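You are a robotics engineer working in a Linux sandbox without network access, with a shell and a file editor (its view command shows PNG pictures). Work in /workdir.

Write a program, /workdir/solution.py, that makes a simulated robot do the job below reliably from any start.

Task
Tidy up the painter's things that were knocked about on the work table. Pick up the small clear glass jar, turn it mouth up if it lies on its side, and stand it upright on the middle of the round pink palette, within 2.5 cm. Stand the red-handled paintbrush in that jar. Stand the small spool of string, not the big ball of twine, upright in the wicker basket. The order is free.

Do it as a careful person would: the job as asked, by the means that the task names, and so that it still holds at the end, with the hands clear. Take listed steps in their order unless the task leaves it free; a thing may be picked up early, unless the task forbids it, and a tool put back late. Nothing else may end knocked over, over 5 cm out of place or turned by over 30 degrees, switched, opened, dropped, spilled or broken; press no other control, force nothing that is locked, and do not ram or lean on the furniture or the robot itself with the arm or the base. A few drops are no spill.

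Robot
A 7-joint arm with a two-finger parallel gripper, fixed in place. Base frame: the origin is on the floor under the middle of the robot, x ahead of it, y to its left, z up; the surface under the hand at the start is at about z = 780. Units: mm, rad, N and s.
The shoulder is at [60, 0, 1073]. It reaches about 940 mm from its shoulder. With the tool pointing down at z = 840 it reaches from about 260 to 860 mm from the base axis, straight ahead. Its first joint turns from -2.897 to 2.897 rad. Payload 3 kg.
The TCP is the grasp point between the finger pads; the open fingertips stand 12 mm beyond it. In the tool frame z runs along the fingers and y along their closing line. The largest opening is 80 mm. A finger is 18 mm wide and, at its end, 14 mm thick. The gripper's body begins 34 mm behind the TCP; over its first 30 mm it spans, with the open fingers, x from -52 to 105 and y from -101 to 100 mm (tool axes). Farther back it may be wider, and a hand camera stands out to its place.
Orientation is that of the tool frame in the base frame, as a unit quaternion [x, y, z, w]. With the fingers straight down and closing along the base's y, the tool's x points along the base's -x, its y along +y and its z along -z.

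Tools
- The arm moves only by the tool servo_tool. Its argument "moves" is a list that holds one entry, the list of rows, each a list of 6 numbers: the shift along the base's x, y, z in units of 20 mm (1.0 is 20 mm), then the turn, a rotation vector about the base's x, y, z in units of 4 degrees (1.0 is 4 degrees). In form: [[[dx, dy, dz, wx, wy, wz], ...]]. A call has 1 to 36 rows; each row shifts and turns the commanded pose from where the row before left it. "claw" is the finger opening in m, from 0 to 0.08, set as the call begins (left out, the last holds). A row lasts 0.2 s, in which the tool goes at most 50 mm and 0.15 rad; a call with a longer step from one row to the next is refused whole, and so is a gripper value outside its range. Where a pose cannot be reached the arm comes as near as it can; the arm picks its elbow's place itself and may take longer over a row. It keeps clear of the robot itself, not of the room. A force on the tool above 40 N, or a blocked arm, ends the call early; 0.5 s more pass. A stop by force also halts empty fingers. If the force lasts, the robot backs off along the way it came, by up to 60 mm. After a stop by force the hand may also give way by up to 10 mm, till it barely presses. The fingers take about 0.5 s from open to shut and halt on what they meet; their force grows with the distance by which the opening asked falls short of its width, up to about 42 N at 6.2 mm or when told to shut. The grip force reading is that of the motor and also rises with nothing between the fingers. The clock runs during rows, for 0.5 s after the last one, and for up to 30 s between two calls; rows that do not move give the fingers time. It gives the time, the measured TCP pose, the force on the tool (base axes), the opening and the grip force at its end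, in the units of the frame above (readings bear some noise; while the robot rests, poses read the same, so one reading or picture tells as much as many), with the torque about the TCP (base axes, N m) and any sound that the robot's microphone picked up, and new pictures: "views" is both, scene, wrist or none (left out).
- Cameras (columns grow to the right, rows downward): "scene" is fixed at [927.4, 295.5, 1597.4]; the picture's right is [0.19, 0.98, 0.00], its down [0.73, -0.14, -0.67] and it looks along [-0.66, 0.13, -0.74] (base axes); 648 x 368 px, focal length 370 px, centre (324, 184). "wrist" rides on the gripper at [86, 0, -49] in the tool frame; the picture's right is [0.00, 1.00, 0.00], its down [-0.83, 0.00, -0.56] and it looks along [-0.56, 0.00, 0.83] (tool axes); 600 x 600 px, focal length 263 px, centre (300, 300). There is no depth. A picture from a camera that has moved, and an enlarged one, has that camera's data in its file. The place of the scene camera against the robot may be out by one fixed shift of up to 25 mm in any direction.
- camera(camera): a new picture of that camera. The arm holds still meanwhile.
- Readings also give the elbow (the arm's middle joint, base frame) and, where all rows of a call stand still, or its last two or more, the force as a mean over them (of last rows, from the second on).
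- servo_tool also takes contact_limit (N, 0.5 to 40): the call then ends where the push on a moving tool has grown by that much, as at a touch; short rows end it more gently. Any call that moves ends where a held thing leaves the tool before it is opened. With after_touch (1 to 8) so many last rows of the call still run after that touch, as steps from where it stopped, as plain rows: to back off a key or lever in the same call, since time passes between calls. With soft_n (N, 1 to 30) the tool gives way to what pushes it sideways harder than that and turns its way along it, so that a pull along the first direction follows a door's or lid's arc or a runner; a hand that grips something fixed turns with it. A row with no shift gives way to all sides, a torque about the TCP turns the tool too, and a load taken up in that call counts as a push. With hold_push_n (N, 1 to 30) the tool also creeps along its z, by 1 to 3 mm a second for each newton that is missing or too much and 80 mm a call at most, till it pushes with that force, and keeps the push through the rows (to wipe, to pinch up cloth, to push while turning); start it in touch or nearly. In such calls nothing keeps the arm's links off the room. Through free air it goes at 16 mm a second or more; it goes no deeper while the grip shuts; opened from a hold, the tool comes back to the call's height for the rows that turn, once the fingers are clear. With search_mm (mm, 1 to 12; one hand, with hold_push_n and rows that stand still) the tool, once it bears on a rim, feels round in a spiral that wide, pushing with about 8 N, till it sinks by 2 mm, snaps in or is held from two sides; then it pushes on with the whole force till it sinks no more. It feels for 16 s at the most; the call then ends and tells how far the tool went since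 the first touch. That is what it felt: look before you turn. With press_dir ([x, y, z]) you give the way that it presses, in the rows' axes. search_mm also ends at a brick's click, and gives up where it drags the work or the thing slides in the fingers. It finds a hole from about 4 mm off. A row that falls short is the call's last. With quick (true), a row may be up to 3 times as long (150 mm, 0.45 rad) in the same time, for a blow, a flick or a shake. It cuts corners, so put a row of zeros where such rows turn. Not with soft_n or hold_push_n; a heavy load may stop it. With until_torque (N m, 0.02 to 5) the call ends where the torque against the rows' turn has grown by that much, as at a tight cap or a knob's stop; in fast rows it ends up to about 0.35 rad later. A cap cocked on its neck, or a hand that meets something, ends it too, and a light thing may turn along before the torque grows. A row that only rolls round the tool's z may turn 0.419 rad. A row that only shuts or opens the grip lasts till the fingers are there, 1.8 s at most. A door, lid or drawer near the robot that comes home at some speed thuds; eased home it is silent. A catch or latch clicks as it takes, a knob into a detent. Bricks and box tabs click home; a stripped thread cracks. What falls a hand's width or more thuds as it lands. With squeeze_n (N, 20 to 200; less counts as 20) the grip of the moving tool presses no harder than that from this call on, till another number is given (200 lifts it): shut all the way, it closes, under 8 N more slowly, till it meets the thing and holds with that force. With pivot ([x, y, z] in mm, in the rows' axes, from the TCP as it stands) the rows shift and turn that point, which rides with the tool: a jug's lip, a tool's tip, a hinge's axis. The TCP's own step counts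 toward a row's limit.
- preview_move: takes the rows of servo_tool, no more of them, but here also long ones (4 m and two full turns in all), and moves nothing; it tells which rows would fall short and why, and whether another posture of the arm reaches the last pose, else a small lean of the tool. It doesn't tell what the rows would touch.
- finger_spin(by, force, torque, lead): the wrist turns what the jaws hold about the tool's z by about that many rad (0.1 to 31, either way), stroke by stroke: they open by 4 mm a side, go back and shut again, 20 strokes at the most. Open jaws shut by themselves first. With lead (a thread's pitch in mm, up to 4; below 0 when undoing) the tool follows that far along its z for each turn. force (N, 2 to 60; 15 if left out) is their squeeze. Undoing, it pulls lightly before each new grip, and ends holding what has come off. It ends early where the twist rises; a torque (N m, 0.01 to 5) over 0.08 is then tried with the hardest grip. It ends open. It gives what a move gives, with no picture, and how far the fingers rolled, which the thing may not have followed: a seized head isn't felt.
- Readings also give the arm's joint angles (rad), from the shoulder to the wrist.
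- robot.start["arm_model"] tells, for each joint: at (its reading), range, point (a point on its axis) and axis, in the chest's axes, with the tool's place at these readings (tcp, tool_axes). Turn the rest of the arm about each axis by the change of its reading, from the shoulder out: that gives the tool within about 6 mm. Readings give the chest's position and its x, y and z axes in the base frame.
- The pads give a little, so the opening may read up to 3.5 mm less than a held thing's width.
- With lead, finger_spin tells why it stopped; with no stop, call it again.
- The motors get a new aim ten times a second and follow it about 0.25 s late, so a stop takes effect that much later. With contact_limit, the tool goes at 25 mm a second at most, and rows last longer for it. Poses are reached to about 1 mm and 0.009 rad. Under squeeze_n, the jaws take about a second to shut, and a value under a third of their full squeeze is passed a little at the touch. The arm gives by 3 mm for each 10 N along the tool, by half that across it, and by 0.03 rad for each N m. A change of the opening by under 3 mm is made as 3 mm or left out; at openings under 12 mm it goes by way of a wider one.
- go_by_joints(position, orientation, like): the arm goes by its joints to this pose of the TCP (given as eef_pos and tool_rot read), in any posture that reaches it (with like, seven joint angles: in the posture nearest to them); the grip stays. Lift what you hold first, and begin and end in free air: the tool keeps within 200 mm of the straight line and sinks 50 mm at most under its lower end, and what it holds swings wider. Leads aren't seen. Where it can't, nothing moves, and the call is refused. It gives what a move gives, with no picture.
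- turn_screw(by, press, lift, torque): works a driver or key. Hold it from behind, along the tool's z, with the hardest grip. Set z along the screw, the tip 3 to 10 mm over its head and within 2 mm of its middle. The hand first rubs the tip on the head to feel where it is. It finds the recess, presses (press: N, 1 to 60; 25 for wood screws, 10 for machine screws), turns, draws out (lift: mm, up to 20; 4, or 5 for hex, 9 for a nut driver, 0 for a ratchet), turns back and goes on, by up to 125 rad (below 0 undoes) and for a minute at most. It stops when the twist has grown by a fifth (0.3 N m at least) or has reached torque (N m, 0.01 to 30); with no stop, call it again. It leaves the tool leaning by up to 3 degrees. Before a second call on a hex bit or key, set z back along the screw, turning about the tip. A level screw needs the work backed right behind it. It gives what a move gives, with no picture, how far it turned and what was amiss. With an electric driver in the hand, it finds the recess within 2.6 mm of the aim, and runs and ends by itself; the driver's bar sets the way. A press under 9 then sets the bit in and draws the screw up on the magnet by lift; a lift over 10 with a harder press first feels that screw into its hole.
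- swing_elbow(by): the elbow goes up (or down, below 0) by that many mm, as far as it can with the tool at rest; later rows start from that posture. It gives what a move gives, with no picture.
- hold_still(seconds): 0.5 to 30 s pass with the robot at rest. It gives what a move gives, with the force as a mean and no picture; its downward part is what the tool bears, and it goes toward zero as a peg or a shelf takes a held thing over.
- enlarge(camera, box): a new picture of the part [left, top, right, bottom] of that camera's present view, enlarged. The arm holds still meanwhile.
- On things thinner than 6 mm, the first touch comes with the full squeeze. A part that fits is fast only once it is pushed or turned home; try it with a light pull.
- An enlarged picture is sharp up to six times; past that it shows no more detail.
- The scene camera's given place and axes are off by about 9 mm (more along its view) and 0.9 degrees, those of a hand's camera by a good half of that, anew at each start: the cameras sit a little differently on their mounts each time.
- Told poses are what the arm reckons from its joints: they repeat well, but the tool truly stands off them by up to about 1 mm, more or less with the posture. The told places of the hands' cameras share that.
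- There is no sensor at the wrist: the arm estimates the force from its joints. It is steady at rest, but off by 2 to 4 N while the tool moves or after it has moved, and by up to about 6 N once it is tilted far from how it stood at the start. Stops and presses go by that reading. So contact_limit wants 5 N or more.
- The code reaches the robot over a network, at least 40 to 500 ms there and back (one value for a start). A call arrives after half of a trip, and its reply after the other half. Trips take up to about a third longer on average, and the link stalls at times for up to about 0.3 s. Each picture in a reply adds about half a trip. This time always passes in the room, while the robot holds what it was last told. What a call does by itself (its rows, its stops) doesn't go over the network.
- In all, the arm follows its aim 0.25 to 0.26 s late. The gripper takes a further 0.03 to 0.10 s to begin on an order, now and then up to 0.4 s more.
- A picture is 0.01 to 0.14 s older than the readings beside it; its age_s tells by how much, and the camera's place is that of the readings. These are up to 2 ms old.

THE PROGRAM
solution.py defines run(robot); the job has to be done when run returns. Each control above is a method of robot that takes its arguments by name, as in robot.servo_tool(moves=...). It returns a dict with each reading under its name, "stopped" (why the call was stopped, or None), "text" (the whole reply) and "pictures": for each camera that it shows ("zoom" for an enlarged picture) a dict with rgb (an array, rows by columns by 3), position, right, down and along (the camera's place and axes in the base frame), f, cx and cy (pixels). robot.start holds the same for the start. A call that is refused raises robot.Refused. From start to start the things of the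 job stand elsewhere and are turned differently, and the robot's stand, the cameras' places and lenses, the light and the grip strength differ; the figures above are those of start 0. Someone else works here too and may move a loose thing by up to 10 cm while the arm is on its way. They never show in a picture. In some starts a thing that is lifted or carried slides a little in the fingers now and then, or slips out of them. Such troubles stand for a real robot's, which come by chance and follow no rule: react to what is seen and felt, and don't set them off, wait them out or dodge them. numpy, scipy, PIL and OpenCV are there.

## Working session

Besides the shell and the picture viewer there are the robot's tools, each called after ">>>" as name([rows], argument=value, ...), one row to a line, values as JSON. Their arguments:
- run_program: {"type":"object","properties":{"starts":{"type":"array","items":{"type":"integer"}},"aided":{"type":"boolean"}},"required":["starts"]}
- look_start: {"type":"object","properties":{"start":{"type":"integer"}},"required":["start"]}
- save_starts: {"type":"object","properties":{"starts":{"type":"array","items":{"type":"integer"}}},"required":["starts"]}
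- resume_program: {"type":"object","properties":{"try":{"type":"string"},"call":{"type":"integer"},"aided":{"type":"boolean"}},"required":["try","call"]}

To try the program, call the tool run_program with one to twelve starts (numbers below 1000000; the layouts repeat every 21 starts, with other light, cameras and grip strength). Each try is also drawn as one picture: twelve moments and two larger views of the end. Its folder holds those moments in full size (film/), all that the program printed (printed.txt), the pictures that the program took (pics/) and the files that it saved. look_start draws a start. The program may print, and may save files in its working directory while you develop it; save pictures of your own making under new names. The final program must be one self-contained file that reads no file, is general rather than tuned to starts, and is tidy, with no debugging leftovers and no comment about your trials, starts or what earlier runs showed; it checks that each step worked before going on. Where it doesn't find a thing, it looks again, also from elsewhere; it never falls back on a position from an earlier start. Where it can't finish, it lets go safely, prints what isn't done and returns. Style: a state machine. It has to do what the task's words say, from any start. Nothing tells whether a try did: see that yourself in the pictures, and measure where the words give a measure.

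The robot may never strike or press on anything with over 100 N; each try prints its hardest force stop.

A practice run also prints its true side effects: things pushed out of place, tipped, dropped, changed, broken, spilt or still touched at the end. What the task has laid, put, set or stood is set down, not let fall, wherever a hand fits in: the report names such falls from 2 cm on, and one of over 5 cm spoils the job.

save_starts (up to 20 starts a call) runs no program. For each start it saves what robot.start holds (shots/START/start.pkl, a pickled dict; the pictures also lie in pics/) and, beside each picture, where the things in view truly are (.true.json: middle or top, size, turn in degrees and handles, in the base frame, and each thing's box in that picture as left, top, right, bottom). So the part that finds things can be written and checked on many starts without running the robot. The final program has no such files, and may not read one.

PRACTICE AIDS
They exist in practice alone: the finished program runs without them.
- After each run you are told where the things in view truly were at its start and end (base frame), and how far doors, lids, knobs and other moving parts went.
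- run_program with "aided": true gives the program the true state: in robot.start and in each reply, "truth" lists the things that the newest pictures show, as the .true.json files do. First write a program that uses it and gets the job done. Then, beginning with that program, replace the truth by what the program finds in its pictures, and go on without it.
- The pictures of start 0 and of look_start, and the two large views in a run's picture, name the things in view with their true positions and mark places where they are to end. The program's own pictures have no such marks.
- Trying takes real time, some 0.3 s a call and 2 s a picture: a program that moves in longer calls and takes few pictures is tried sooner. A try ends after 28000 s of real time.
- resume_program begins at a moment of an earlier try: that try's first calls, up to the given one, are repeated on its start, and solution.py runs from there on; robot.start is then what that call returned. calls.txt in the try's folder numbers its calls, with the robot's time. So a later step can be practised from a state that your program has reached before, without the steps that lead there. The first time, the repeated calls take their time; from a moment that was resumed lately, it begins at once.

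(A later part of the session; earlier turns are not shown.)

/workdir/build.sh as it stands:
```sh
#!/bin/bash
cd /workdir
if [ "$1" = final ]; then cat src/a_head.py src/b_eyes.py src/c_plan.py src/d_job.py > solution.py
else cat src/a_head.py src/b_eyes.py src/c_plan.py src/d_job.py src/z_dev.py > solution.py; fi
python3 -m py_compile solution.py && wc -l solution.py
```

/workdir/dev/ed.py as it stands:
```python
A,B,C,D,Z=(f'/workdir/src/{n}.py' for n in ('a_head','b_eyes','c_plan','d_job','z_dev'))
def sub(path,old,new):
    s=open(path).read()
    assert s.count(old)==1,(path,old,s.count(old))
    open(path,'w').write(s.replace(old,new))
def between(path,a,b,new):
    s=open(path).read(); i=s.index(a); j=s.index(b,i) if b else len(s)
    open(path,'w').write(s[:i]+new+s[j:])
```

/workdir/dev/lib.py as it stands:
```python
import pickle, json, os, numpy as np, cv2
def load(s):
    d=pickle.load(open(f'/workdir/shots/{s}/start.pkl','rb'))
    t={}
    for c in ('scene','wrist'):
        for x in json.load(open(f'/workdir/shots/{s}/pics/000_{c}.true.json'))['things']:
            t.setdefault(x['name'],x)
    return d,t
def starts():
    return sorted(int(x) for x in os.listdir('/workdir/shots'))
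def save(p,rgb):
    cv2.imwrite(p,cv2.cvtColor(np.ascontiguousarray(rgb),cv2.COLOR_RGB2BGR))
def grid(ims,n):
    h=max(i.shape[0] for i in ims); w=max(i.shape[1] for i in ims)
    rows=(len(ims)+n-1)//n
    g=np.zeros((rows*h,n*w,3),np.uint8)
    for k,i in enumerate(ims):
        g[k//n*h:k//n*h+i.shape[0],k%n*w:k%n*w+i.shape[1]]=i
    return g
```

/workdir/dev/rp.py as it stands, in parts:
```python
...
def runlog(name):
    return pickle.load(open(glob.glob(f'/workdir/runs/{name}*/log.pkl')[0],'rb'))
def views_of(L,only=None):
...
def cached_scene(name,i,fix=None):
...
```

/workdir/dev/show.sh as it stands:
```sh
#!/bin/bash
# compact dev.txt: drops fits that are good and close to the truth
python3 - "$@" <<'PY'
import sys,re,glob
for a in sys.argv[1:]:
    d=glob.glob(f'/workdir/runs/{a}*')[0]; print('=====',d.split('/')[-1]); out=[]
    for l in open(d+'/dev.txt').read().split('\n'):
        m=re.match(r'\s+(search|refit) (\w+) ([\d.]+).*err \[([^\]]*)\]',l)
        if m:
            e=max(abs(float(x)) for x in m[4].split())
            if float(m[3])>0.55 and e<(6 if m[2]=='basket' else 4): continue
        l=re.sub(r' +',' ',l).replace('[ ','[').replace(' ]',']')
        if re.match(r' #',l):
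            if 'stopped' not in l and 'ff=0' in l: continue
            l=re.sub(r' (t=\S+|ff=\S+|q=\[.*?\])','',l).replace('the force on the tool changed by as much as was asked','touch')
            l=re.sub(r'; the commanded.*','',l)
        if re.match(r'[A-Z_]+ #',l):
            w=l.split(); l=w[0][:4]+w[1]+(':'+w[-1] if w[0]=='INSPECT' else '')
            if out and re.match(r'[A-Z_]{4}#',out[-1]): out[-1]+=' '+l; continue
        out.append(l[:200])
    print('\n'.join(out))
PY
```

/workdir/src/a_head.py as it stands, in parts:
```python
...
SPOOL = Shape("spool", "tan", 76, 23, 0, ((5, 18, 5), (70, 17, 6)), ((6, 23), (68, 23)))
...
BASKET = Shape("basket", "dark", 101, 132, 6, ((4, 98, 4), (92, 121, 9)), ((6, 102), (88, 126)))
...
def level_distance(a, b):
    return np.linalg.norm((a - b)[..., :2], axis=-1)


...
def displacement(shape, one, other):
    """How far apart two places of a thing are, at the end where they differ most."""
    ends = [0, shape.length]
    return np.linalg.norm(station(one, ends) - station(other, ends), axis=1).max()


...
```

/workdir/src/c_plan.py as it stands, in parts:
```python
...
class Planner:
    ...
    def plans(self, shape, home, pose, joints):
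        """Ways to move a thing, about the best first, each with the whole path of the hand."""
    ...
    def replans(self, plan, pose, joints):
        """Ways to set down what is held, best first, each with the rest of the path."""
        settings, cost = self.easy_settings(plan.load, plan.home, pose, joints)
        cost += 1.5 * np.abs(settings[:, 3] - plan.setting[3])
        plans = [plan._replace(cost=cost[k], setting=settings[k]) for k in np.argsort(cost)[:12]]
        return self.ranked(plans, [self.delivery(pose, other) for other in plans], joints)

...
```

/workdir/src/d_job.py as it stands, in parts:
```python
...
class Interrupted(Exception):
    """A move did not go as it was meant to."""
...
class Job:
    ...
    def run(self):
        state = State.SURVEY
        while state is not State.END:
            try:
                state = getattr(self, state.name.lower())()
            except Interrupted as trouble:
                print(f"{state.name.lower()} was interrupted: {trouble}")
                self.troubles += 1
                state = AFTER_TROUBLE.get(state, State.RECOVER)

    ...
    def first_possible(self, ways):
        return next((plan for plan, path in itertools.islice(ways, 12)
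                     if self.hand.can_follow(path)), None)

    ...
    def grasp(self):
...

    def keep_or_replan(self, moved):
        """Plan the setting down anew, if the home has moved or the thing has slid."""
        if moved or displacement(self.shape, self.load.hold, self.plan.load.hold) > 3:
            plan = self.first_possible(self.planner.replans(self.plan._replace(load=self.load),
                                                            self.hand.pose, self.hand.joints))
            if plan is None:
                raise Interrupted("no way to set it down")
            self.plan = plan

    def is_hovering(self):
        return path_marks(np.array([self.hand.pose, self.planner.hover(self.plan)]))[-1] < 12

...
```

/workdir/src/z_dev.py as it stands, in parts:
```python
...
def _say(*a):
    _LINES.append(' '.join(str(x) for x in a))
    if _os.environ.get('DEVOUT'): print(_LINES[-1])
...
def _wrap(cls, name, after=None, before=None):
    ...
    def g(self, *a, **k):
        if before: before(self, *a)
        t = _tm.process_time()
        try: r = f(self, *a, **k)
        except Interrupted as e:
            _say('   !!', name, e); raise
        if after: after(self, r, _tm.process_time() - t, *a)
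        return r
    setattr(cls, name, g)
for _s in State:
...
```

```bash
cd /workdir; python3 - <<'E'
exec(open('dev/ed.py').read())
between(D,'    def keep_or_replan','    def is_hovering','''    def keep_or_replan(self, moved):
        """Plan the setting down anew, if the home has moved or the thing has slid."""
        slid = displacement(self.shape, self.load.hold, self.plan.load.hold)
        if moved or slid > 3:
            plan = self.first_possible(self.planner.replans(self.plan._replace(load=self.load),
                                                            self.hand.pose, self.hand.joints))
            if plan is None and (moved or slid > 13):
                raise Interrupted("no way to set it down")
            self.plan = plan or self.plan

''')
sub(D,'''            except Interrupted as trouble:
                print(f"{state.name.lower()} was interrupted: {trouble}")''','''            except (Interrupted, LookupError, ValueError, cv2.error) as trouble:
                print(f"{state.name.lower()} was interrupted: {trouble}")''')
sub(Z,'''            _say('   !!', name, e); raise
''','''            _say('   !!', name, e); raise
        except Exception:
            _say('   !!EXC', _tb.format_exc()); raise
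''')
E
./build.sh; cat > dev/t4.py <<'E'
exec(open('/workdir/dev/rp.py').read())
for n in ('009_start7','009_start14','009_start17','009_start13','012_start19','009_start16','009_start6'):
    P,pose,J=cached_scene(n,0); t=time.time(); p,path=next(P.plans(SPOOL,True,pose,J)); print(n,round(time.time()-t,1),p.cost.round(1),p.grasp[:3].round(),np.degrees(p.grasp[3:]).round(),p.setting[:3].round(),np.degrees(p.setting[3:]).round(),P.room.things[BASKET].foot.round(), level_distance(P.room.things[BASKET].foot,P.arm.shoulder).round())
E
python3 dev/t4.py
```

```text
1679 solution.py
009_start7 5.9 6.5 [363. 339. 841.] [318. -17.] [893.   9. 847.] [330. -17.] [893.   9. 780.] 833.0
009_start14 5.3 6.2 [ 56. 479. 836.] [405. -17.] [735. 480. 842.] [409. -17.] [735. 480. 780.] 829.0
009_start17 5.1 5.4 [324. 586. 836.] [395. -10.] [611. 598. 842.] [406. -10.] [611. 598. 780.] 813.0
009_start13 5.0 5.6 [114. 510. 841.] [398. -10.] [647. 551. 847.] [402. -10.] [647. 551. 780.] 805.0
012_start19 5.3 8.1 [234. 627. 851.] [404. -23.] [587. 676. 857.] [411. -23.] [587. 676. 780.] 857.0
009_start16 5.1 13.2 [  5. 667. 851.] [349. -23.] [720. 560. 857.] [384. -23.] [747. 583. 780.] 901.0
009_start6 5.0 13.4 [462. 308. 851.] [337. -23.] [927.  14. 857.] [345. -23.] [963.  15. 780.] 903.0
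```

>>> run_program(starts=[13,19,7,14,17], aided=true)

```text
start 13: the program ran to its end; ended at 279 s after 127 calls; force stops 0; side effects: none; picture: runs/014_start13/film.png
truly, at the start (base frame, mm): brush jar middle [468.0, 374.0, 811.0], turned -143.0 degrees; round palette middle [356.0, 516.0, 786.0], turned -127.0 degrees; string spool middle [114.0, 508.0, 818.0], turned -124.0 degrees; wicker basket top [648.0, 552.0, 786.0], turned -43.0 degrees; wash brush middle [370.0, 353.0, 786.0], turned -125.0 degrees; wash brush jar top [495.0, 347.0, 810.0], turned -143.0 degrees; twine offcut middle [40.0, 681.0, 782.0]
truly, at the end (base frame, mm): brush jar middle [361.0, 511.0, 834.0], turned 143.0 degrees; round palette middle [356.0, 516.0, 786.0], turned -127.0 degrees; string spool middle [649.0, 554.0, 824.0], turned -119.0 degrees; wicker basket top [648.0, 552.0, 786.0], turned -42.0 degrees; wash brush middle [361.0, 512.0, 896.0], turned 37.0 degrees; wash brush jar top [361.0, 511.0, 796.0], turned 143.0 degrees
truly, parts that move: stickered laptop lid turns from 0 (shut) to 135 (open) degrees: 107 at the start, 107 to 107 on the way, 107 at the end
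Done.

start 19: the program ran to its end; ended at 411 s after 204 calls; force stops 0; side effects: none; picture: runs/014_start19/film.png
truly, at the start (base frame, mm): brush jar middle [374.0, 405.0, 818.0], turned -169.0 degrees; round palette middle [319.0, 448.0, 786.0], turned -75.0 degrees; string spool middle [235.0, 626.0, 818.0], turned 35.0 degrees; wicker basket top [587.0, 675.0, 786.0], turned 56.0 degrees; wash brush middle [193.0, 426.0, 786.0], turned -51.0 degrees; wash brush jar top [400.0, 377.0, 810.0], turned -169.0 degrees; twine ball middle [475.0, 288.0, 829.0], turned 136.0 degrees
truly, at the end (base frame, mm): brush jar middle [324.0, 455.0, 834.0], turned -114.0 degrees; round palette middle [318.0, 448.0, 786.0], turned -75.0 degrees; string spool middle [586.0, 678.0, 824.0], turned 36.0 degrees; wicker basket top [587.0, 675.0, 786.0], turned 56.0 degrees; wash brush middle [324.0, 458.0, 896.0], turned -46.0 degrees; wash brush jar top [324.0, 455.0, 796.0], turned -114.0 degrees
truly, parts that move: stickered laptop lid turns from 0 (shut) to 135 (open) degrees: 107 at the start, 107 to 107 on the way, 107 at the end
carry was interrupted: stopped in row 5: the held thing left the tool; the commanded pose is now the measured one
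carry was interrupted: stopped in row 4: the held thing left the tool; the commanded pose is now the measured one
Done.

start 7: the program ran to its end; ended at 393 s after 198 calls; force stops 0; side effects: none; picture: runs/014_start7/film.png
truly, at the start (base frame, mm): brush jar middle [499.0, -14.0, 811.0], turned 175.0 degrees; round palette middle [602.0, 83.0, 786.0], turned -134.0 degrees; string spool middle [365.0, 336.0, 818.0], turned 11.0 degrees; wicker basket top [895.0, 5.0, 786.0], turned 96.0 degrees; wash brush middle [348.0, 209.0, 786.0], turned -148.0 degrees; wash brush jar top [498.0, -53.0, 810.0], turned 175.0 degrees; twine ball middle [490.0, -136.0, 829.0], turned 90.0 degrees
truly, at the end (base frame, mm): brush jar middle [603.0, 86.0, 834.0], turned 101.0 degrees; round palette middle [602.0, 83.0, 786.0], turned -134.0 degrees; string spool middle [891.0, 2.0, 824.0], turned 15.0 degrees; wicker basket top [895.0, 5.0, 786.0], turned 96.0 degrees; wash brush middle [613.0, 61.0, 887.0], turned -65.0 degrees; wash brush jar top [603.0, 86.0, 796.0], turned 101.0 degrees; card set middle [605.0, 433.0, 828.0], turned 117.0 degrees; card set middle [599.0, 437.0, 825.0], turned 112.0 degrees; card set middle [595.0, 436.0, 822.0], turned 120.0 degrees; card set middle [590.0, 438.0, 819.0], turned 108.0 degrees; card set middle [588.0, 443.0, 816.0], turned 116.0 degrees; paperback book middle [593.0, 415.0, 797.0], turned 110.0 degrees; twine offcut middle [410.0, 504.0, 782.0]
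truly, parts that move: stickered laptop lid turns from 0 (shut) to 135 (open) degrees: 107 at the start, 104.7 to 107 on the way, 104.7 at the end
grasp was interrupted: the thing is not before the fingers
align was interrupted: stopped in row 2: the held thing left the tool; the commanded pose is now the measured one
align was interrupted: no way to set it down
align was interrupted: no way to set it down
carry was interrupted: no way to set it down
carry was interrupted: no way to set it down
carry was interrupted: no way to set it down
Done.

start 14: the program ran to its end; ended at 287 s after 144 calls; force stops 0; side effects: none; picture: runs/014_start14/film.png
truly, at the start (base frame, mm): brush jar middle [505.0, 343.0, 811.0], turned -140.0 degrees; round palette middle [440.0, 532.0, 786.0], turned 144.0 degrees; string spool middle [56.0, 480.0, 818.0], turned -129.0 degrees; wicker basket top [738.0, 482.0, 786.0], turned 141.0 degrees; wash brush middle [342.0, 216.0, 786.0], turned -40.0 degrees; wash brush jar top [531.0, 315.0, 810.0], turned -140.0 degrees; twine ball middle [584.0, 250.0, 829.0], turned 135.0 degrees
truly, at the end (base frame, mm): brush jar middle [440.0, 532.0, 834.0], turned 115.0 degrees; round palette middle [440.0, 532.0, 786.0], turned 144.0 degrees; string spool middle [739.0, 483.0, 824.0], turned -129.0 degrees; wash brush middle [440.0, 532.0, 896.0], turned -25.0 degrees; wash brush jar top [440.0, 532.0, 796.0], turned 115.0 degrees; twine offcut middle [75.0, 646.0, 782.0]
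truly, parts that move: stickered laptop lid turns from 0 (shut) to 135 (open) degrees: 107 at the start, 107 to 107 on the way, 107 at the end
set_down was interrupted: stopped in row 8: the held thing left the tool; the commanded pose is now the measured one
grasp was interrupted: the thing is not before the fingers
Done.

start 17: the program ran to its end; ended at 302 s after 148 calls; force stops 0; side effects: none; picture: runs/014_start17/film.png
truly, at the start (base frame, mm): brush jar middle [434.0, 343.0, 811.0], turned -140.0 degrees; round palette middle [375.0, 473.0, 786.0], turned 21.0 degrees; string spool middle [325.0, 585.0, 818.0], turned -127.0 degrees; wicker basket top [614.0, 600.0, 786.0], turned -146.0 degrees; wash brush middle [65.0, 380.0, 786.0], turned -44.0 degrees; wash brush jar top [461.0, 315.0, 810.0], turned -140.0 degrees; twine ball middle [514.0, 250.0, 829.0], turned 135.0 degrees
truly, at the end (base frame, mm): brush jar middle [376.0, 473.0, 834.0], turned 164.0 degrees; round palette middle [376.0, 473.0, 786.0], turned 22.0 degrees; string spool middle [614.0, 599.0, 824.0], turned -167.0 degrees; wicker basket top [614.0, 600.0, 786.0], turned -146.0 degrees; wash brush middle [374.0, 475.0, 896.0], turned 6.0 degrees; wash brush jar top [376.0, 473.0, 796.0], turned 164.0 degrees; twine offcut middle [5.0, 646.0, 782.0]
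truly, parts that move: stickered laptop lid turns from 0 (shut) to 135 (open) degrees: 107 at the start, 107 to 107 on the way, 107 at the end
carry was interrupted: stopped in row 4: the held thing left the tool; the commanded pose is now the measured one
set_down was interrupted: stopped in row 7: the held thing left the tool; the commanded pose is now the measured one
Done.
```

```bash
cd /workdir; dev/sum.sh 014; dev/show.sh 014_start7 | tail -70
```

```text
===== 014_start7
INSP#16 search basket 0.45 seen 1.8 [881. -0. 830.] [0. 0. 1.] err [-14.31 -5.12] tiltNone
PREP#24 plan cost 6.5 spool home=True g=[364. 339. 841.][333. -17.] s=[897. 10. 847.][345. -17.]
GRAS#27 hold NONE err [-66.24 0.98 -0.] tilt0
GRAS#27 !! grasp the thing is not before the fingers
SURV#33 refit spool 0.02 seen 2.0 [375. 350. 818.] [0. 0. 1.] err [-55.25 12.53 0.] tilt0
PREP#49 plan cost 6.4 spool home=True g=[430. 339. 841.][327. -17.] s=[892. 4. 847.][329. -17.]
GRAS#52 hold sc 0.91 d=14 [-22. 0. 72.] -16.5 w=43.7 at [428. 339. 861.] err [-2.08 2.01 -0.68] tilt0 mine0
ALIG#62 #63 z=985.9 w=0.0 F=[-0.6, 0.2, -0.3] stopped in row 2: the held thing left the tool; the commanded pose is now the measured one
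ALIG#62 !! align stopped in row 2: the held thing left the tool; the commanded pose is now the measured one
SURV#66 refit spool 0.00 seen 2.4 [436. 342. 818.] [0. 0. 1.] err [-455.04 340.14 -6.] tilt0
PREP#82 plan cost 2.8 jar home=True g=[500. 16. 814.][269. -44.] s=[602. 83. 862.][264. 45.]
CARR#92 refit palette 1.00 seen 0.6 [602. 90. 786.] [0. 0. 1.] err [0.24 7.39 0.] tilt0
PREP#115 plan cost 6.5 brush home=True g=[325. 197. 794.][392. 0.] s=[606. 82. 922.][294. 90.]
CARR#125 hold sc 0.98 d=2 [122. 1. 4.] 92.0 w=12.4 at [651. 156. 1067.] err [-3.02 5.14 0.58] tilt0 mine92
ALIG#128 hold sc 0.83 d=14 [110. 1. 4.] 94.6 w=12.4 at [608. 81. 1023.] err [-2.38 4.4 17.39] tilt92 mine3
ALIG#128 no plan
ALIG#128 !! align no way to set it down
CARR#131 hold sc 0.97 d=11 [119. 1. 3.] 92.7 w=12.4 at [523. 99. 1063.] err [-4.06 8.24 -1.26] tilt0 mine93
ALIG#134 hold sc 0.77 d=30 [93. 1. 6.] 96.9 w=12.2 at [606. 78. 1019.] err [-2.51 8.89 33.6] tilt93 mine4
ALIG#134 no plan
ALIG#134 !! align no way to set it down
CARR#137 hold sc 0.83 d=5 [91. 1. 7.] 97.9 w=11.0 at [521. 167. 1060.] err [-5.48 35.38 -8.79] tilt32 mine98
CARR#137 no plan
CARR#137 !! carry no way to set it down
CARR#140 hold sc 0.86 d=1 [91. 1. 7.] 98.1 w=11.0 at [522. 167. 1060.] err [-6.66 35.04 -9.11] tilt32 mine98
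CARR#140 no plan
CARR#140 !! carry no way to set it down
CARR#143 hold sc 0.87 d=1 [92. 1. 6.] 98.3 w=11.0 at [522. 167. 1060.] err [-6.58 34.46 -9.08] tilt32 mine98
CARR#143 no plan
CARR#143 !! carry no way to set it down
SURV#151 refit brush 0.42 seen 2.2 [326. 202. 787.] [-0.85 -0.52 0.] err [-20.38 -10.61 0.83] tilt0
INSP#159 refit jar 0.50 seen 1.9 [603. 87. 834.] [0. 0. 1.] err [-0.3 1.41 0.5] tilt0
INSP#159 search jar 0.50 seen 1.9 [603. 87. 834.] [0. 0. 1.] err [-0.29 1.41 0.5] tilt0
PREP#167 plan cost 6.4 brush home=True g=[323. 201. 794.][391. 0.] s=[605. 81. 922.][294. 90.]
GRAS#170 hold sc 0.98 d=6 [121. -0. 3.] 92.0 w=12.4 at [323. 200. 813.] err [-4.37 -2.11 -0.57] tilt0 mine92
CARR#177 hold sc 0.98 d=2 [121. 1. 3.] 92.0 w=12.4 at [650. 156. 1067.] err [-3.04 6.48 0.32] tilt0 mine92
ALIG#180 hold sc 0.86 d=13 [111. 1. 4.] 94.3 w=12.4 at [606. 80. 1021.] err [-2. 4.33 17.36] tilt92 mine2
SURV#190 refit brush 0.25 seen 4.0 [592. 88. 912.] [-0.17 0.02 0.99] err [-21.15 26.82 25.2] tilt118 | tops 205 206 122 287 287 283 283 279 280 280 279 287 287 241
===== 014_start13
PREP#24 plan cost 5.2 spool home=True g=[114. 510. 836.][383. -10.] s=[650. 554. 842.][387. -10.]
PREP#58 plan cost 2.9 jar home=True g=[448. 396. 814.][314. -44.] s=[359. 516. 862.][315. 45.]
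ALIG#71 hold sc 0.78 d=6 [43. -1. 58.] 35.3 w=62.0 at [357. 518. 894.] err [1.38 0.46 -0.92] tilt3 mine6
PREP#96 plan cost 1.9 brush home=True g=[354. 331. 795.][415. -8.] s=[369. 507. 923.][329. 82.]
ALIG#109 hold sc 0.91 d=10 [114. -0. 24.] 85.4 w=12.5 at [370. 506. 1025.] err [-4.08 2.75 12.13] tilt91 mine2
SURV#119 refit brush 0.59 seen 4.0 [362. 514. 907.] [0.01 0. 1.] err [0.56 1.74 11.45] tilt90 | tops 186 144 116 116 288 287 245
===== 014_start14
PREP#24 plan cost 6.4 spool home=True g=[55. 480. 841.][390. -17.] s=[738. 483. 847.][394. -17.]
SET_#36 #38 z=878.1 w=0.0 F=[0.6, -0.8, 0.4] stopped in row 8: the held thing left the tool; the commanded pose is now the measured one
SET_#36 !! set_down stopped in row 8: the held thing left the tool; the commanded pose is now the measured one
SURV#41 refit spool 0.11 seen 2.0 [57. 474. 818.] [0. 0. 1.] err [-682.09 -8.9 -6.] tilt0
PREP#57 plan cost 3.2 jar home=True g=[483. 364. 815.][314. -36.] s=[440. 529. 864.][279. 53.]
RELE#71 JOINTS go_by_joints [0.91 -0.28 0.03 2.17 0.01 1.35 -0.01] [323.0, 365.3, 1140.1] None
PREP#91 plan cost 2.0 brush home=True g=[365. 196. 796.][140. -23.] s=[444. 523. 926.][294. 68.]
GRAS#94 hold NONE err [-4.64 -70.46 1.47] tilt0
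GRAS#94 !! grasp the thing is not before the fingers
SURV#100 refit brush 0.00 seen 2.9 [343. 214. 787.] [0.76 -0.65 -0.01] err [-4.5 -70.31 1.47] tilt0
PREP#116 plan cost 1.6 brush home=True g=[375. 270. 796.][154. -22.] s=[446. 525. 926.][309. 68.] | tops 190 128 291 289
===== 014_start17
INSP#16 search basket 0.52 seen 2.0 [629. 602. 830.] [0. 0. 1.] err [14.55 1.55] tiltNone
PREP#24 plan cost 5.4 spool home=True g=[324. 585. 836.][395. -10.] s=[613. 602. 842.][406. -10.]
CARR#34 #35 z=896.0 w=0.0 F=[1.2, 0.5, 0.5] stopped in row 4: the held thing left the tool; the commanded pose is now the measured one
CARR#34 !! carry stopped in row 4: the held thing left the tool; the commanded pose is now the measured one
INSP#46 search basket 0.21 seen 1.7 [648. 588. 830.] [0. 0. 1.] err [34.21 -11.71] tiltNone
PREP#54 plan cost 5.5 spool home=True g=[325. 583. 836.][410. -10.] s=[613. 600. 842.][391. -10.]
SET_#66 #67 z=898.8 w=0.0 F=[0.8, -1.2, 3.0] stopped in row 7: the held thing left the tool; the commanded pose is now the measured one
SET_#66 !! set_down stopped in row 7: the held thing left the tool; the commanded pose is now the measured one
SURV#70 refit spool 0.01 seen 3.8 [327. 584. 818.] [0. 0. 1.] err [-286.96 -15. -6.] tilt0
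PREP#86 plan cost 3.2 jar home=True g=[413. 365. 815.][314. -36.] s=[378. 472. 864.][326. 53.]
PREP#119 plan cost 5.0 brush home=True g=[87. 359. 796.][136. -22.] s=[383. 471. 926.][341. 68.]
SURV#140 search jar 0.50 seen 1.6 [-156. 765. 811.] [0.99 -0.13 0.02] err [-531.79 292.46 -23.16] tilt0
SURV#140 refit jar 0.49 seen 4.0 [376. 475. 834.] [0. 0. 1.] err [-0.42 1.8 0.5] tilt0 | tops 193 186 119 291 290
===== 014_start19
INSP#16 search basket 0.44 seen 1.9 [584. 659. 830.] [0. 0. 1.] err [-2.98 -16.19] tiltNone
PREP#24 plan cost 7.7 spool home=True g=[234. 627. 847.][404. -23.] s=[588. 678. 853.][411. -23.]
APPR#25 refit spool 0.01 seen 1.0 [237. 637. 818.] [0. 0. 1.] err [35.56 99.28 0.] tilt0
INSP#37 search basket 0.30 seen 1.7 [606. 666. 830.] [0. 0. 1.] err [19.21 -9.38] tiltNone
PREP#45 plan cost 7.5 spool home=True g=[201. 538. 841.][375. -23.] s=[588. 676. 847.][396. -23.]
GRAS#48 hold sc 0.83 d=16 [-30. 0. 71.] -23.2 w=43.9 at [202. 537. 862.] err [0.15 -0.63 -0.98] tilt0 mine0
CARR#55 #56 z=905.6 w=0.0 F=[-2.1, -2.3, -2.1] stopped in row 5: the held thing left the tool; the commanded pose is now the measured one
CARR#55 !! carry stopped in row 5: the held thing left the tool; the commanded pose is now the measured one
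PREP#75 plan cost 7.6 spool home=True g=[203. 538. 841.][374. -23.] s=[591. 676. 847.][411. -23.]
CARR#85 #86 z=888.5 w=0.0 F=[-2.4, -1.3, -0.7] stopped in row 4: the held thing left the tool; the commanded pose is now the measured one
CARR#85 !! carry stopped in row 4: the held thing left the tool; the commanded pose is now the measured one
PREP#105 plan cost 3.6 jar home=True g=[357. 423. 830.][314. -36.] s=[321. 451. 861.][404. 38.]
CARR#115 hold sc 0.67 d=10 [38. 1. 62.] 29.1 w=61.8 at [321. 451. 892.] err [3.12 1.58 -1.61] tilt4 mine9
PREP#143 plan cost 14.1 brush home=True g=[199. 419. 794.][309. -0.] s=[317. 454. 906.][374. -90.]
INSP#170 search basket 0.26 seen 1.7 [583. 657. 830.] [0. 0. 1.] err [-4.01 -18.11] tiltNone
PREP#178 plan cost 7.8 spool home=True g=[205. 540. 847.][389. -23.] s=[588. 677. 853.][396. -23.] | tops 206 191 122 116 117 231 231 197
 hold sc 0.98 d=1 [126. -0. 42.] 90.3 w=39.6 at [326. 196. 830.] err [-0.04 1.32 1.28] tilt0 mine90
 #123 z=793.2 w=12.4 F=[0.1, 1.3, 2.7] 
 hold sc 0.98 d=5 [123. -0. 3.] 92.1 w=12.4 at [326. 196. 813.] err [-3.34 -0.78 0.06] tilt0 mine92
CARR#125
 carry top 287
 hold sc 0.98 d=2 [122. 1. 4.] 92.0 w=12.4 at [651. 156. 1067.] err [-3.02 5.14 0.58] tilt0 mine92
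 plan cost 2.2 brush home=True g=[325. 196. 794.][392. 0.] s=[608. 81. 918.][294. 92.] hold=[121.8 0.9 3.7]
ALIG#128
 carry top 287
 hold sc 0.83 d=14 [110. 1. 4.] 94.6 w=12.4 at [608. 81. 1023.] err [-2.38 4.4 17.39] tilt92 mine3
 no plan
 !! align no way to set it down
RECO#130 CARR#131
 carry top 283
 hold sc 0.97 d=11 [119. 1. 3.] 92.7 w=12.4 at [523. 99. 1063.] err [-4.06 8.24 -1.26] tilt0 mine93
 plan cost 2.6 brush home=True g=[325. 196. 794.][392. 0.] s=[606. 79. 914.][279. 93.] hold=[118.6 0.7 3.3]
ALIG#134
 carry top 283
 hold sc 0.77 d=30 [93. 1. 6.] 96.9 w=12.2 at [606. 78. 1019.] err [-2.51 8.89 33.6] tilt93 mine4
 no plan
 !! align no way to set it down
RECO#136 CARR#137
 carry top 279
 hold sc 0.83 d=5 [91. 1. 7.] 97.9 w=11.0 at [521. 167. 1060.] err [-5.48 35.38 -8.79] tilt32 mine98
 no plan
 !! carry no way to set it down
RECO#139 CARR#140
 carry top 280
 hold sc 0.86 d=1 [91. 1. 7.] 98.1 w=11.0 at [522. 167. 1060.] err [-6.66 35.04 -9.11] tilt32 mine98
 no plan
 !! carry no way to set it down
RECO#142 CARR#143
 carry top 280
 hold sc 0.87 d=1 [92. 1. 6.] 98.3 w=11.0 at [522. 167. 1060.] err [-6.58 34.46 -9.08] tilt32 mine98
 no plan
 !! carry no way to set it down
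RECO#145 CARR#146 PUT_#146
 carry top 279
 #148 z=805.2 w=11.0 F=[-1.2, -0.1, 1.9] stopped in row 16: touch
RELE#148 SURV#151
 refit brush 0.42 seen 2.2 [326. 202. 787.] [-0.85 -0.52 0.] err [-20.38 -10.61 0.83] tilt0
CHOO#159 INSP#159:brush
 refit jar 0.50 seen 1.9 [603. 87. 834.] [0. 0. 1.] err [-0.3 1.41 0.5] tilt0
 search jar 0.50 seen 1.9 [603. 87. 834.] [0. 0. 1.] err [-0.29 1.41 0.5] tilt0
PREP#167
 plan cost 6.4 brush home=True g=[323. 201. 794.][391. 0.] s=[605. 81. 922.][294. 90.] hold=[126. -0. 6.7]
APPR#168 GRAS#170
 hold sc 0.98 d=1 [126. -0. 42.] 90.6 w=40.0 at [324. 200. 830.] err [-0.22 0.95 1.09] tilt0 mine90
 #175 z=793.1 w=12.4 F=[-0.8, 0.2, 1.6] 
 hold sc 0.98 d=6 [121. -0. 3.] 92.0 w=12.4 at [323. 200. 813.] err [-4.37 -2.11 -0.57] tilt0 mine92
CARR#177
 carry top 287
 hold sc 0.98 d=2 [121. 1. 3.] 92.0 w=12.4 at [650. 156. 1067.] err [-3.04 6.48 0.32] tilt0 mine92
 plan cost 2.2 brush home=True g=[323. 200. 794.][391. 0.] s=[607. 81. 916.][294. 92.] hold=[120.6 1. 3.4]
ALIG#180
 carry top 287
 hold sc 0.86 d=13 [111. 1. 4.] 94.3 w=12.4 at [606. 80. 1021.] err [-2. 4.33 17.36] tilt92 mine2
 plan cost 3.6 brush home=True g=[323. 200. 794.][391. 0.] s=[608. 77. 906.][294. 94.] hold=[110.8 1. 3.7]
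 carry top 241
SET_#184
 #185 z=923.8 w=12.4 F=[0.4, 1.8, 0.8] stopped in row 21: touch
 #186 z=923.8 w=12.4 F=[1.0, 1.2, 0.3] stopped in row 3: touch
 #187 z=923.8 w=12.4 F=[0.9, 1.8, 0.1] stopped in row 3: touch
RELE#187 SURV#190
 search jar 0.54 seen 4.0 [604. 89. 834.] [0. 0. 1.] err [1.15 3.4 0.5] tilt0
 refit jar 0.54 seen 4.0 [604. 89. 834.] [0. 0. 1.] err [1.16 3.41 0.5] tilt0
 search brush 0.79 seen 3.9 [614. 65. 884.] [0.2 -0.43 0.88] err [0.77 4. -3.06] tilt118
 refit brush 0.25 seen 4.0 [592. 88. 912.] [-0.17 0.02 0.99] err [-21.15 26.82 25.2] tilt118
CHOO#198 FINI#198
```

View /workdir/runs/014_start7/film.png

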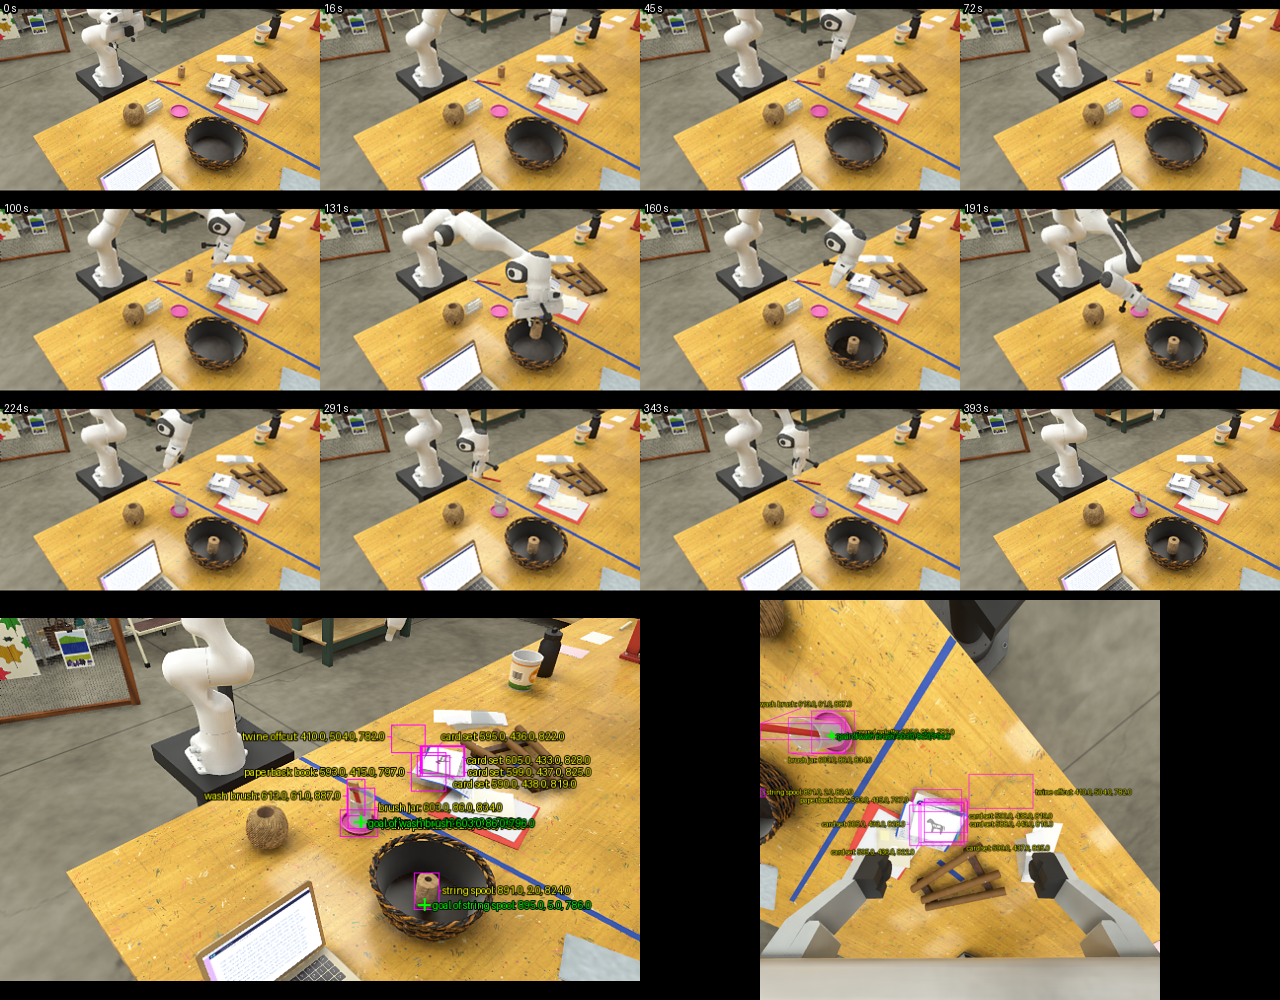

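```bash
cd /workdir; cat > dev/t5.py <<'E'
exec(open('/workdir/dev/rp.py').read())
L=runlog('014_start7')
seen=set()
for k,(n,a,r) in enumerate(L):
    if isinstance(r,str): continue
    for t in r.get('truth') or []:
        if 'laptop' in t['name']:
            s=str({kk:v for kk,v in t.items() if kk!='box'})
            if s not in seen: seen.add(s); print(k,s[:400])
for k,(n,a,r) in enumerate(L):
    if n=='servo_tool' and not isinstance(r,str) and k>118: print(k,r['clock'],r['eef_pos'],r['elbow'],r['contact_force'],np.array(r['joint angles']))
V=views_of(L,[125,127,130,136,139,179,182])
print(V.keys())
E
python3 dev/t5.py | cut -c1-330; grep -n "camera" runs/014_start7/calls.txt | sed -n 60,100p | cut -c1-60 | tr '\n' ';'
```

```text
15 {'name': 'stickered laptop lid', 'centre': [805.0, -370.0, 876.0], 'handles': [[781.0, -370.0, 955.0]], 'moves': 'turns', 'axis': [0.0, -1.0, 0.0], 'pivot': [830.0, -370.0, 794.0], 'now': 107.0, 'shut_open': [0.0, 135.0]}
15 {'name': 'stickered laptop', 'centre': [916.0, -370.0, 785.0], 'size': [254.0, 172.0, 11.0], 'yaw': 90.0, 'tilt': 0, 'foot_top_z': [780.0, 791.0]}
189 {'name': 'stickered laptop lid', 'centre': [808.0, -370.0, 877.0], 'handles': [[788.0, -369.0, 956.0]], 'moves': 'turns', 'axis': [0.0, -1.0, 0.0], 'pivot': [830.0, -370.0, 794.0], 'now': 104.7, 'shut_open': [0.0, 135.0]}
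119 241.1 [324.5, 196.0, 853.2] [86.0, 31.9, 1397.0] [-0.9, -0.2, 2.0] [ 0.45 -0.14  0.22  2.95  0.1   0.33 -3.13]
120 242.9 [325.5, 196.2, 830.1] [117.0, 45.9, 1391.0] [-0.5, -0.4, 1.6] [ 0.43 -0.03  0.22  2.94  0.05  0.23 -3.1 ]
122 245.6 [324.9, 196.2, 793.2] [167.0, 64.1, 1374.8] [0.2, 1.4, 2.6] [ 0.45  0.14  0.13  2.91 -0.23  0.1  -2.89]
123 247.4 [324.8, 196.1, 793.2] [167.0, 64.1, 1374.8] [0.1, 1.3, 2.7] [ 0.45  0.14  0.13  2.91 -0.23  0.1  -2.89]
124 248.8 [325.6, 196.0, 813.3] [141.1, 53.1, 1384.9] [-0.7, -0.2, -2.3] [ 0.36  0.04  0.26  2.92 -0.05  0.18 -3.02]
126 254.6 [650.9, 155.5, 1066.8] [197.9, 30.9, 1367.2] [-1.0, 0.7, 0.2] [ 0.15  0.19  0.11  1.83 -0.02  1.12 -1.72]
129 260.7 [607.5, 80.9, 1023.2] [300.1, -85.9, 1276.9] [1.7, 2.0, -1.0] [-0.42  0.65  0.24  1.68  1.04  1.97 -2.36]
131 262.1 [607.6, 80.9, 1023.1] [300.1, -85.9, 1276.9] [1.6, 2.0, -1.1] [-0.42  0.65  0.24  1.68  1.04  1.97 -2.36]
132 267.2 [523.0, 98.7, 1062.7] [69.2, 26.8, 1397.7] [0.7, -2.4, -0.8] [-0.16 -0.23  0.35  2.33  0.09  1.02 -1.85]
135 272.9 [606.3, 78.5, 1018.7] [272.0, -77.1, 1309.1] [1.0, 1.1, -1.8] [-0.41  0.51  0.17  1.92  1.24  1.81 -2.44]
137 274.3 [606.0, 78.6, 1018.5] [272.0, -77.1, 1309.1] [0.8, 0.9, -1.7] [-0.41  0.51  0.17  1.92  1.24  1.81 -2.44]
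138 279.4 [521.4, 167.4, 1059.7] [83.0, 31.9, 1396.9] [0.6, -1.0, -0.4] [-0.09 -0.17  0.42  2.28  0.09  1.02 -1.44]
140 280.7 [521.7, 167.5, 1059.5] [83.9, 32.1, 1397.0] [0.1, -1.0, -0.3] [-0.09 -0.17  0.42  2.28  0.08  1.02 -1.44]
141 281.8 [521.6, 167.4, 1059.6] [83.9, 32.1, 1397.0] [0.2, -1.0, -0.3] [-0.09 -0.17  0.42  2.28  0.08  1.02 -1.44]
143 283.1 [521.6, 167.4, 1059.6] [83.9, 32.1, 1397.0] [0.2, -1.0, -0.3] [-0.09 -0.17  0.42  2.28  0.08  1.02 -1.44]
144 284.2 [521.6, 167.4, 1059.5] [83.9, 32.1, 1397.0] [0.1, -0.9, -0.3] [-0.09 -0.17  0.42  2.28  0.08  1.02 -1.44]
146 285.4 [520.9, 166.6, 1059.4] [81.9, 31.8, 1397.0] [0.0, -0.5, -0.5] [-0.09 -0.18  0.42  2.29  0.09  1.01 -1.45]
147 291.5 [325.3, 197.5, 833.7] [110.9, 46.0, 1392.0] [-1.2, -0.9, 1.2] [ 0.32 -0.05  0.34  2.94  0.05  0.24 -3.09]
148 295.4 [324.9, 196.1, 805.2] [152.9, 53.9, 1381.1] [-1.2, -0.1, 1.9] [ 0.32  0.08  0.27  2.92 -0.15  0.13 -2.95]
149 297.2 [325.1, 196.1, 805.3] [152.9, 53.9, 1381.1] [-1.3, 0.0, 0.7] [ 0.32  0.08  0.27  2.92 -0.15  0.13 -2.95]
150 299.6 [325.3, 195.6, 915.3] [9.1, 4.0, 1395.9] [-0.4, 0.0, -0.7] [ 0.39 -0.39  0.29  2.93  0.19  0.6  -3.2 ]
151 306.2 [422.2, 267.6, 1139.8] [-2.0, 91.0, 1380.1] [0.3, 0.4, 0.2] [-0.37 -0.45  0.87  2.16  0.32  1.41 -0.28]
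152 307.8 [418.7, 353.7, 1194.9] [83.0, 71.9, 1391.0] [-1.0, -1.4, 0.8] [-0.44 -0.14  1.14  1.78  0.12  1.62 -0.09]
154 310.5 [430.8, 105.4, 1185.9] [21.1, 89.0, 1385.1] [0.8, 1.2, -0.2] [-0.58 -0.45  0.7   2.07  0.2   1.75 -0.25]
156 313.1 [664.0, 47.2, 1211.6] [193.1, -25.0, 1370.0] [-0.8, 0.1, 0.2] [-0.66  0.21  0.84  1.51 -0.16  1.49  0.1 ]
158 316.3 [519.7, -207.4, 1194.4] [123.9, -19.9, 1392.9] [1.0, -1.0, 1.0] [-0.95 -0.06  0.51  1.78  0.03  1.61 -0.02]
160 323.4 [739.1, 63.7, 954.2] [348.0, -31.9, 1223.1] [-0.1, 0.1, 0.5] [-0.28  0.88  0.61  1.13 -0.41  1.61  0.2 ]
162 325.6 [581.1, 134.4, 987.1] [159.1, 4.9, 1383.9] [0.3, -1.0, -0.2] [-0.69  0.08  0.95  2.26 -0.09  0.77  0.06]
164 327.9 [477.6, 253.7, 954.3] [215.0, 5.0, 1361.0] [0.9, -0.8, 0.3] [-0.45  0.31  1.04  2.12 -0.26  1.23  0.2 ]
166 330.2 [319.1, 267.9, 976.3] [-66.1, 81.0, 1363.0] [1.2, 0.6, 0.1] [-0.11 -0.59  0.94  2.68  0.56  0.97 -0.43]
169 341.2 [322.5, 201.1, 878.5] [47.1, 27.0, 1398.0] [-0.1, 0.5, 1.4] [ 0.34 -0.25  0.37  2.94  0.2   0.44 -3.17]
171 342.8 [322.8, 199.9, 853.4] [80.9, 38.9, 1396.9] [0.1, -0.9, 1.7] [ 0.32 -0.14  0.38  2.94  0.16  0.34 -3.15]
172 344.6 [323.5, 200.4, 829.8] [116.2, 48.0, 1390.9] [-0.6, 0.1, 1.5] [ 0.28 -0.03  0.38  2.93  0.06  0.24 -3.08]
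174 347.1 [323.5, 199.5, 794.1] [171.0, 58.0, 1375.0] [-0.5, 0.3, 1.5] [ 0.33  0.14  0.23  2.9  -0.33  0.11 -2.8 ]
175 349.0 [323.7, 199.7, 793.1] [171.9, 59.0, 1373.9] [-0.8, 0.2, 1.6] [ 0.34  0.14  0.22  2.9  -0.34  0.1  -2.79]
176 350.4 [323.4, 199.6, 813.4] [142.1, 50.9, 1385.0] [0.0, 0.7, -1.4] [ 0.24  0.05  0.37  2.92 -0.13  0.17 -2.95]
178 356.1 [650.5, 155.8, 1067.1] [200.0, 20.9, 1367.0] [-0.2, 1.2, 1.0] [-0.03  0.2   0.31  1.83 -0.07  1.12 -1.68]
181 361.7 [606.5, 80.2, 1021.1] [295.0, -103.1, 1274.9] [1.0, 2.2, -1.7] [-0.53  0.66  0.37  1.7   0.99  1.91 -2.34]
184 363.4 [607.9, 76.8, 1011.9] [302.1, -108.0, 1263.8] [0.5, 2.2, -0.7] [-0.53  0.7   0.37  1.68  0.99  1.93 -2.35]
185 368.4 [608.1, 77.3, 923.8] [330.1, -117.0, 1213.9] [0.4, 1.8, 0.8] [-0.51  0.88  0.35  1.61  0.92  1.87 -2.45]
186 369.7 [608.2, 77.2, 923.8] [330.0, -118.0, 1213.9] [1.0, 1.2, 0.3] [-0.51  0.88  0.35  1.61  0.92  1.87 -2.45]
187 371.0 [609.0, 77.1, 923.8] [330.0, -117.9, 1212.9] [0.9, 1.8, 0.1] [-0.51  0.89  0.35  1.61  0.93  1.88 -2.44]
188 372.8 [607.9, 77.6, 923.5] [329.8, -118.0, 1214.1] [0.9, 1.2, -1.7] [-0.51  0.88  0.35  1.61  0.93  1.87 -2.44]
189 375.8 [651.9, -23.0, 945.0] [335.9, -149.9, 1161.2] [-0.6, 1.6, -3.4] [-0.58  1.05  0.34  1.24  0.88  2.08 -2.29]
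190 381.4 [505.2, 62.9, 1140.0] [46.9, 85.9, 1388.0] [0.1, -0.9, 0.4] [-0.72 -0.4   0.75  2.17  0.25  1.38 -0.23]
191 384.1 [519.6, -207.0, 1195.1] [125.1, -19.9, 1391.9] [1.2, 0.4, -0.9] [-1.   -0.06  0.55  1.77  0.03  1.62 -0.02]
193 387.2 [664.3, 46.7, 1210.4] [192.3, -25.9, 1371.0] [-0.7, -1.0, 0.3] [-0.68  0.21  0.85  1.52 -0.15  1.48  0.1 ]
195 389.9 [431.2, 105.2, 1186.3] [19.9, 96.0, 1381.9] [2.1, -0.3, 1.7] [-0.62 -0.47  0.73  2.07  0.23  1.75 -0.28]
197 392.6 [419.9, 353.7, 1195.4] [83.0, 79.0, 1389.1] [1.2, -1.0, 1.1] [-0.57 -0.15  1.26  1.76  0.12  1.64 -0.1 ]
dict_keys([0, 2, 4, 6, 8, 10, 12, 14, 16, 18, 20, 125, 127, 130, 136, 139, 179, 182])
159:159 316.4 s camera;161:161 323.4 s camera;163:163 325.7 s camera;165:165 328.0 s camera;167:167 330.3 s camera;170:170 341.3 s camera;173:173 344.6 s camera;177:177 350.5 s camera;179:179 356.1 s camera;182:182 361.8 s camera;192:192 384.2 s camera;194:194 387.3 s camera;196:196 390.0 s camera;198:198 392.6 s camera;
```

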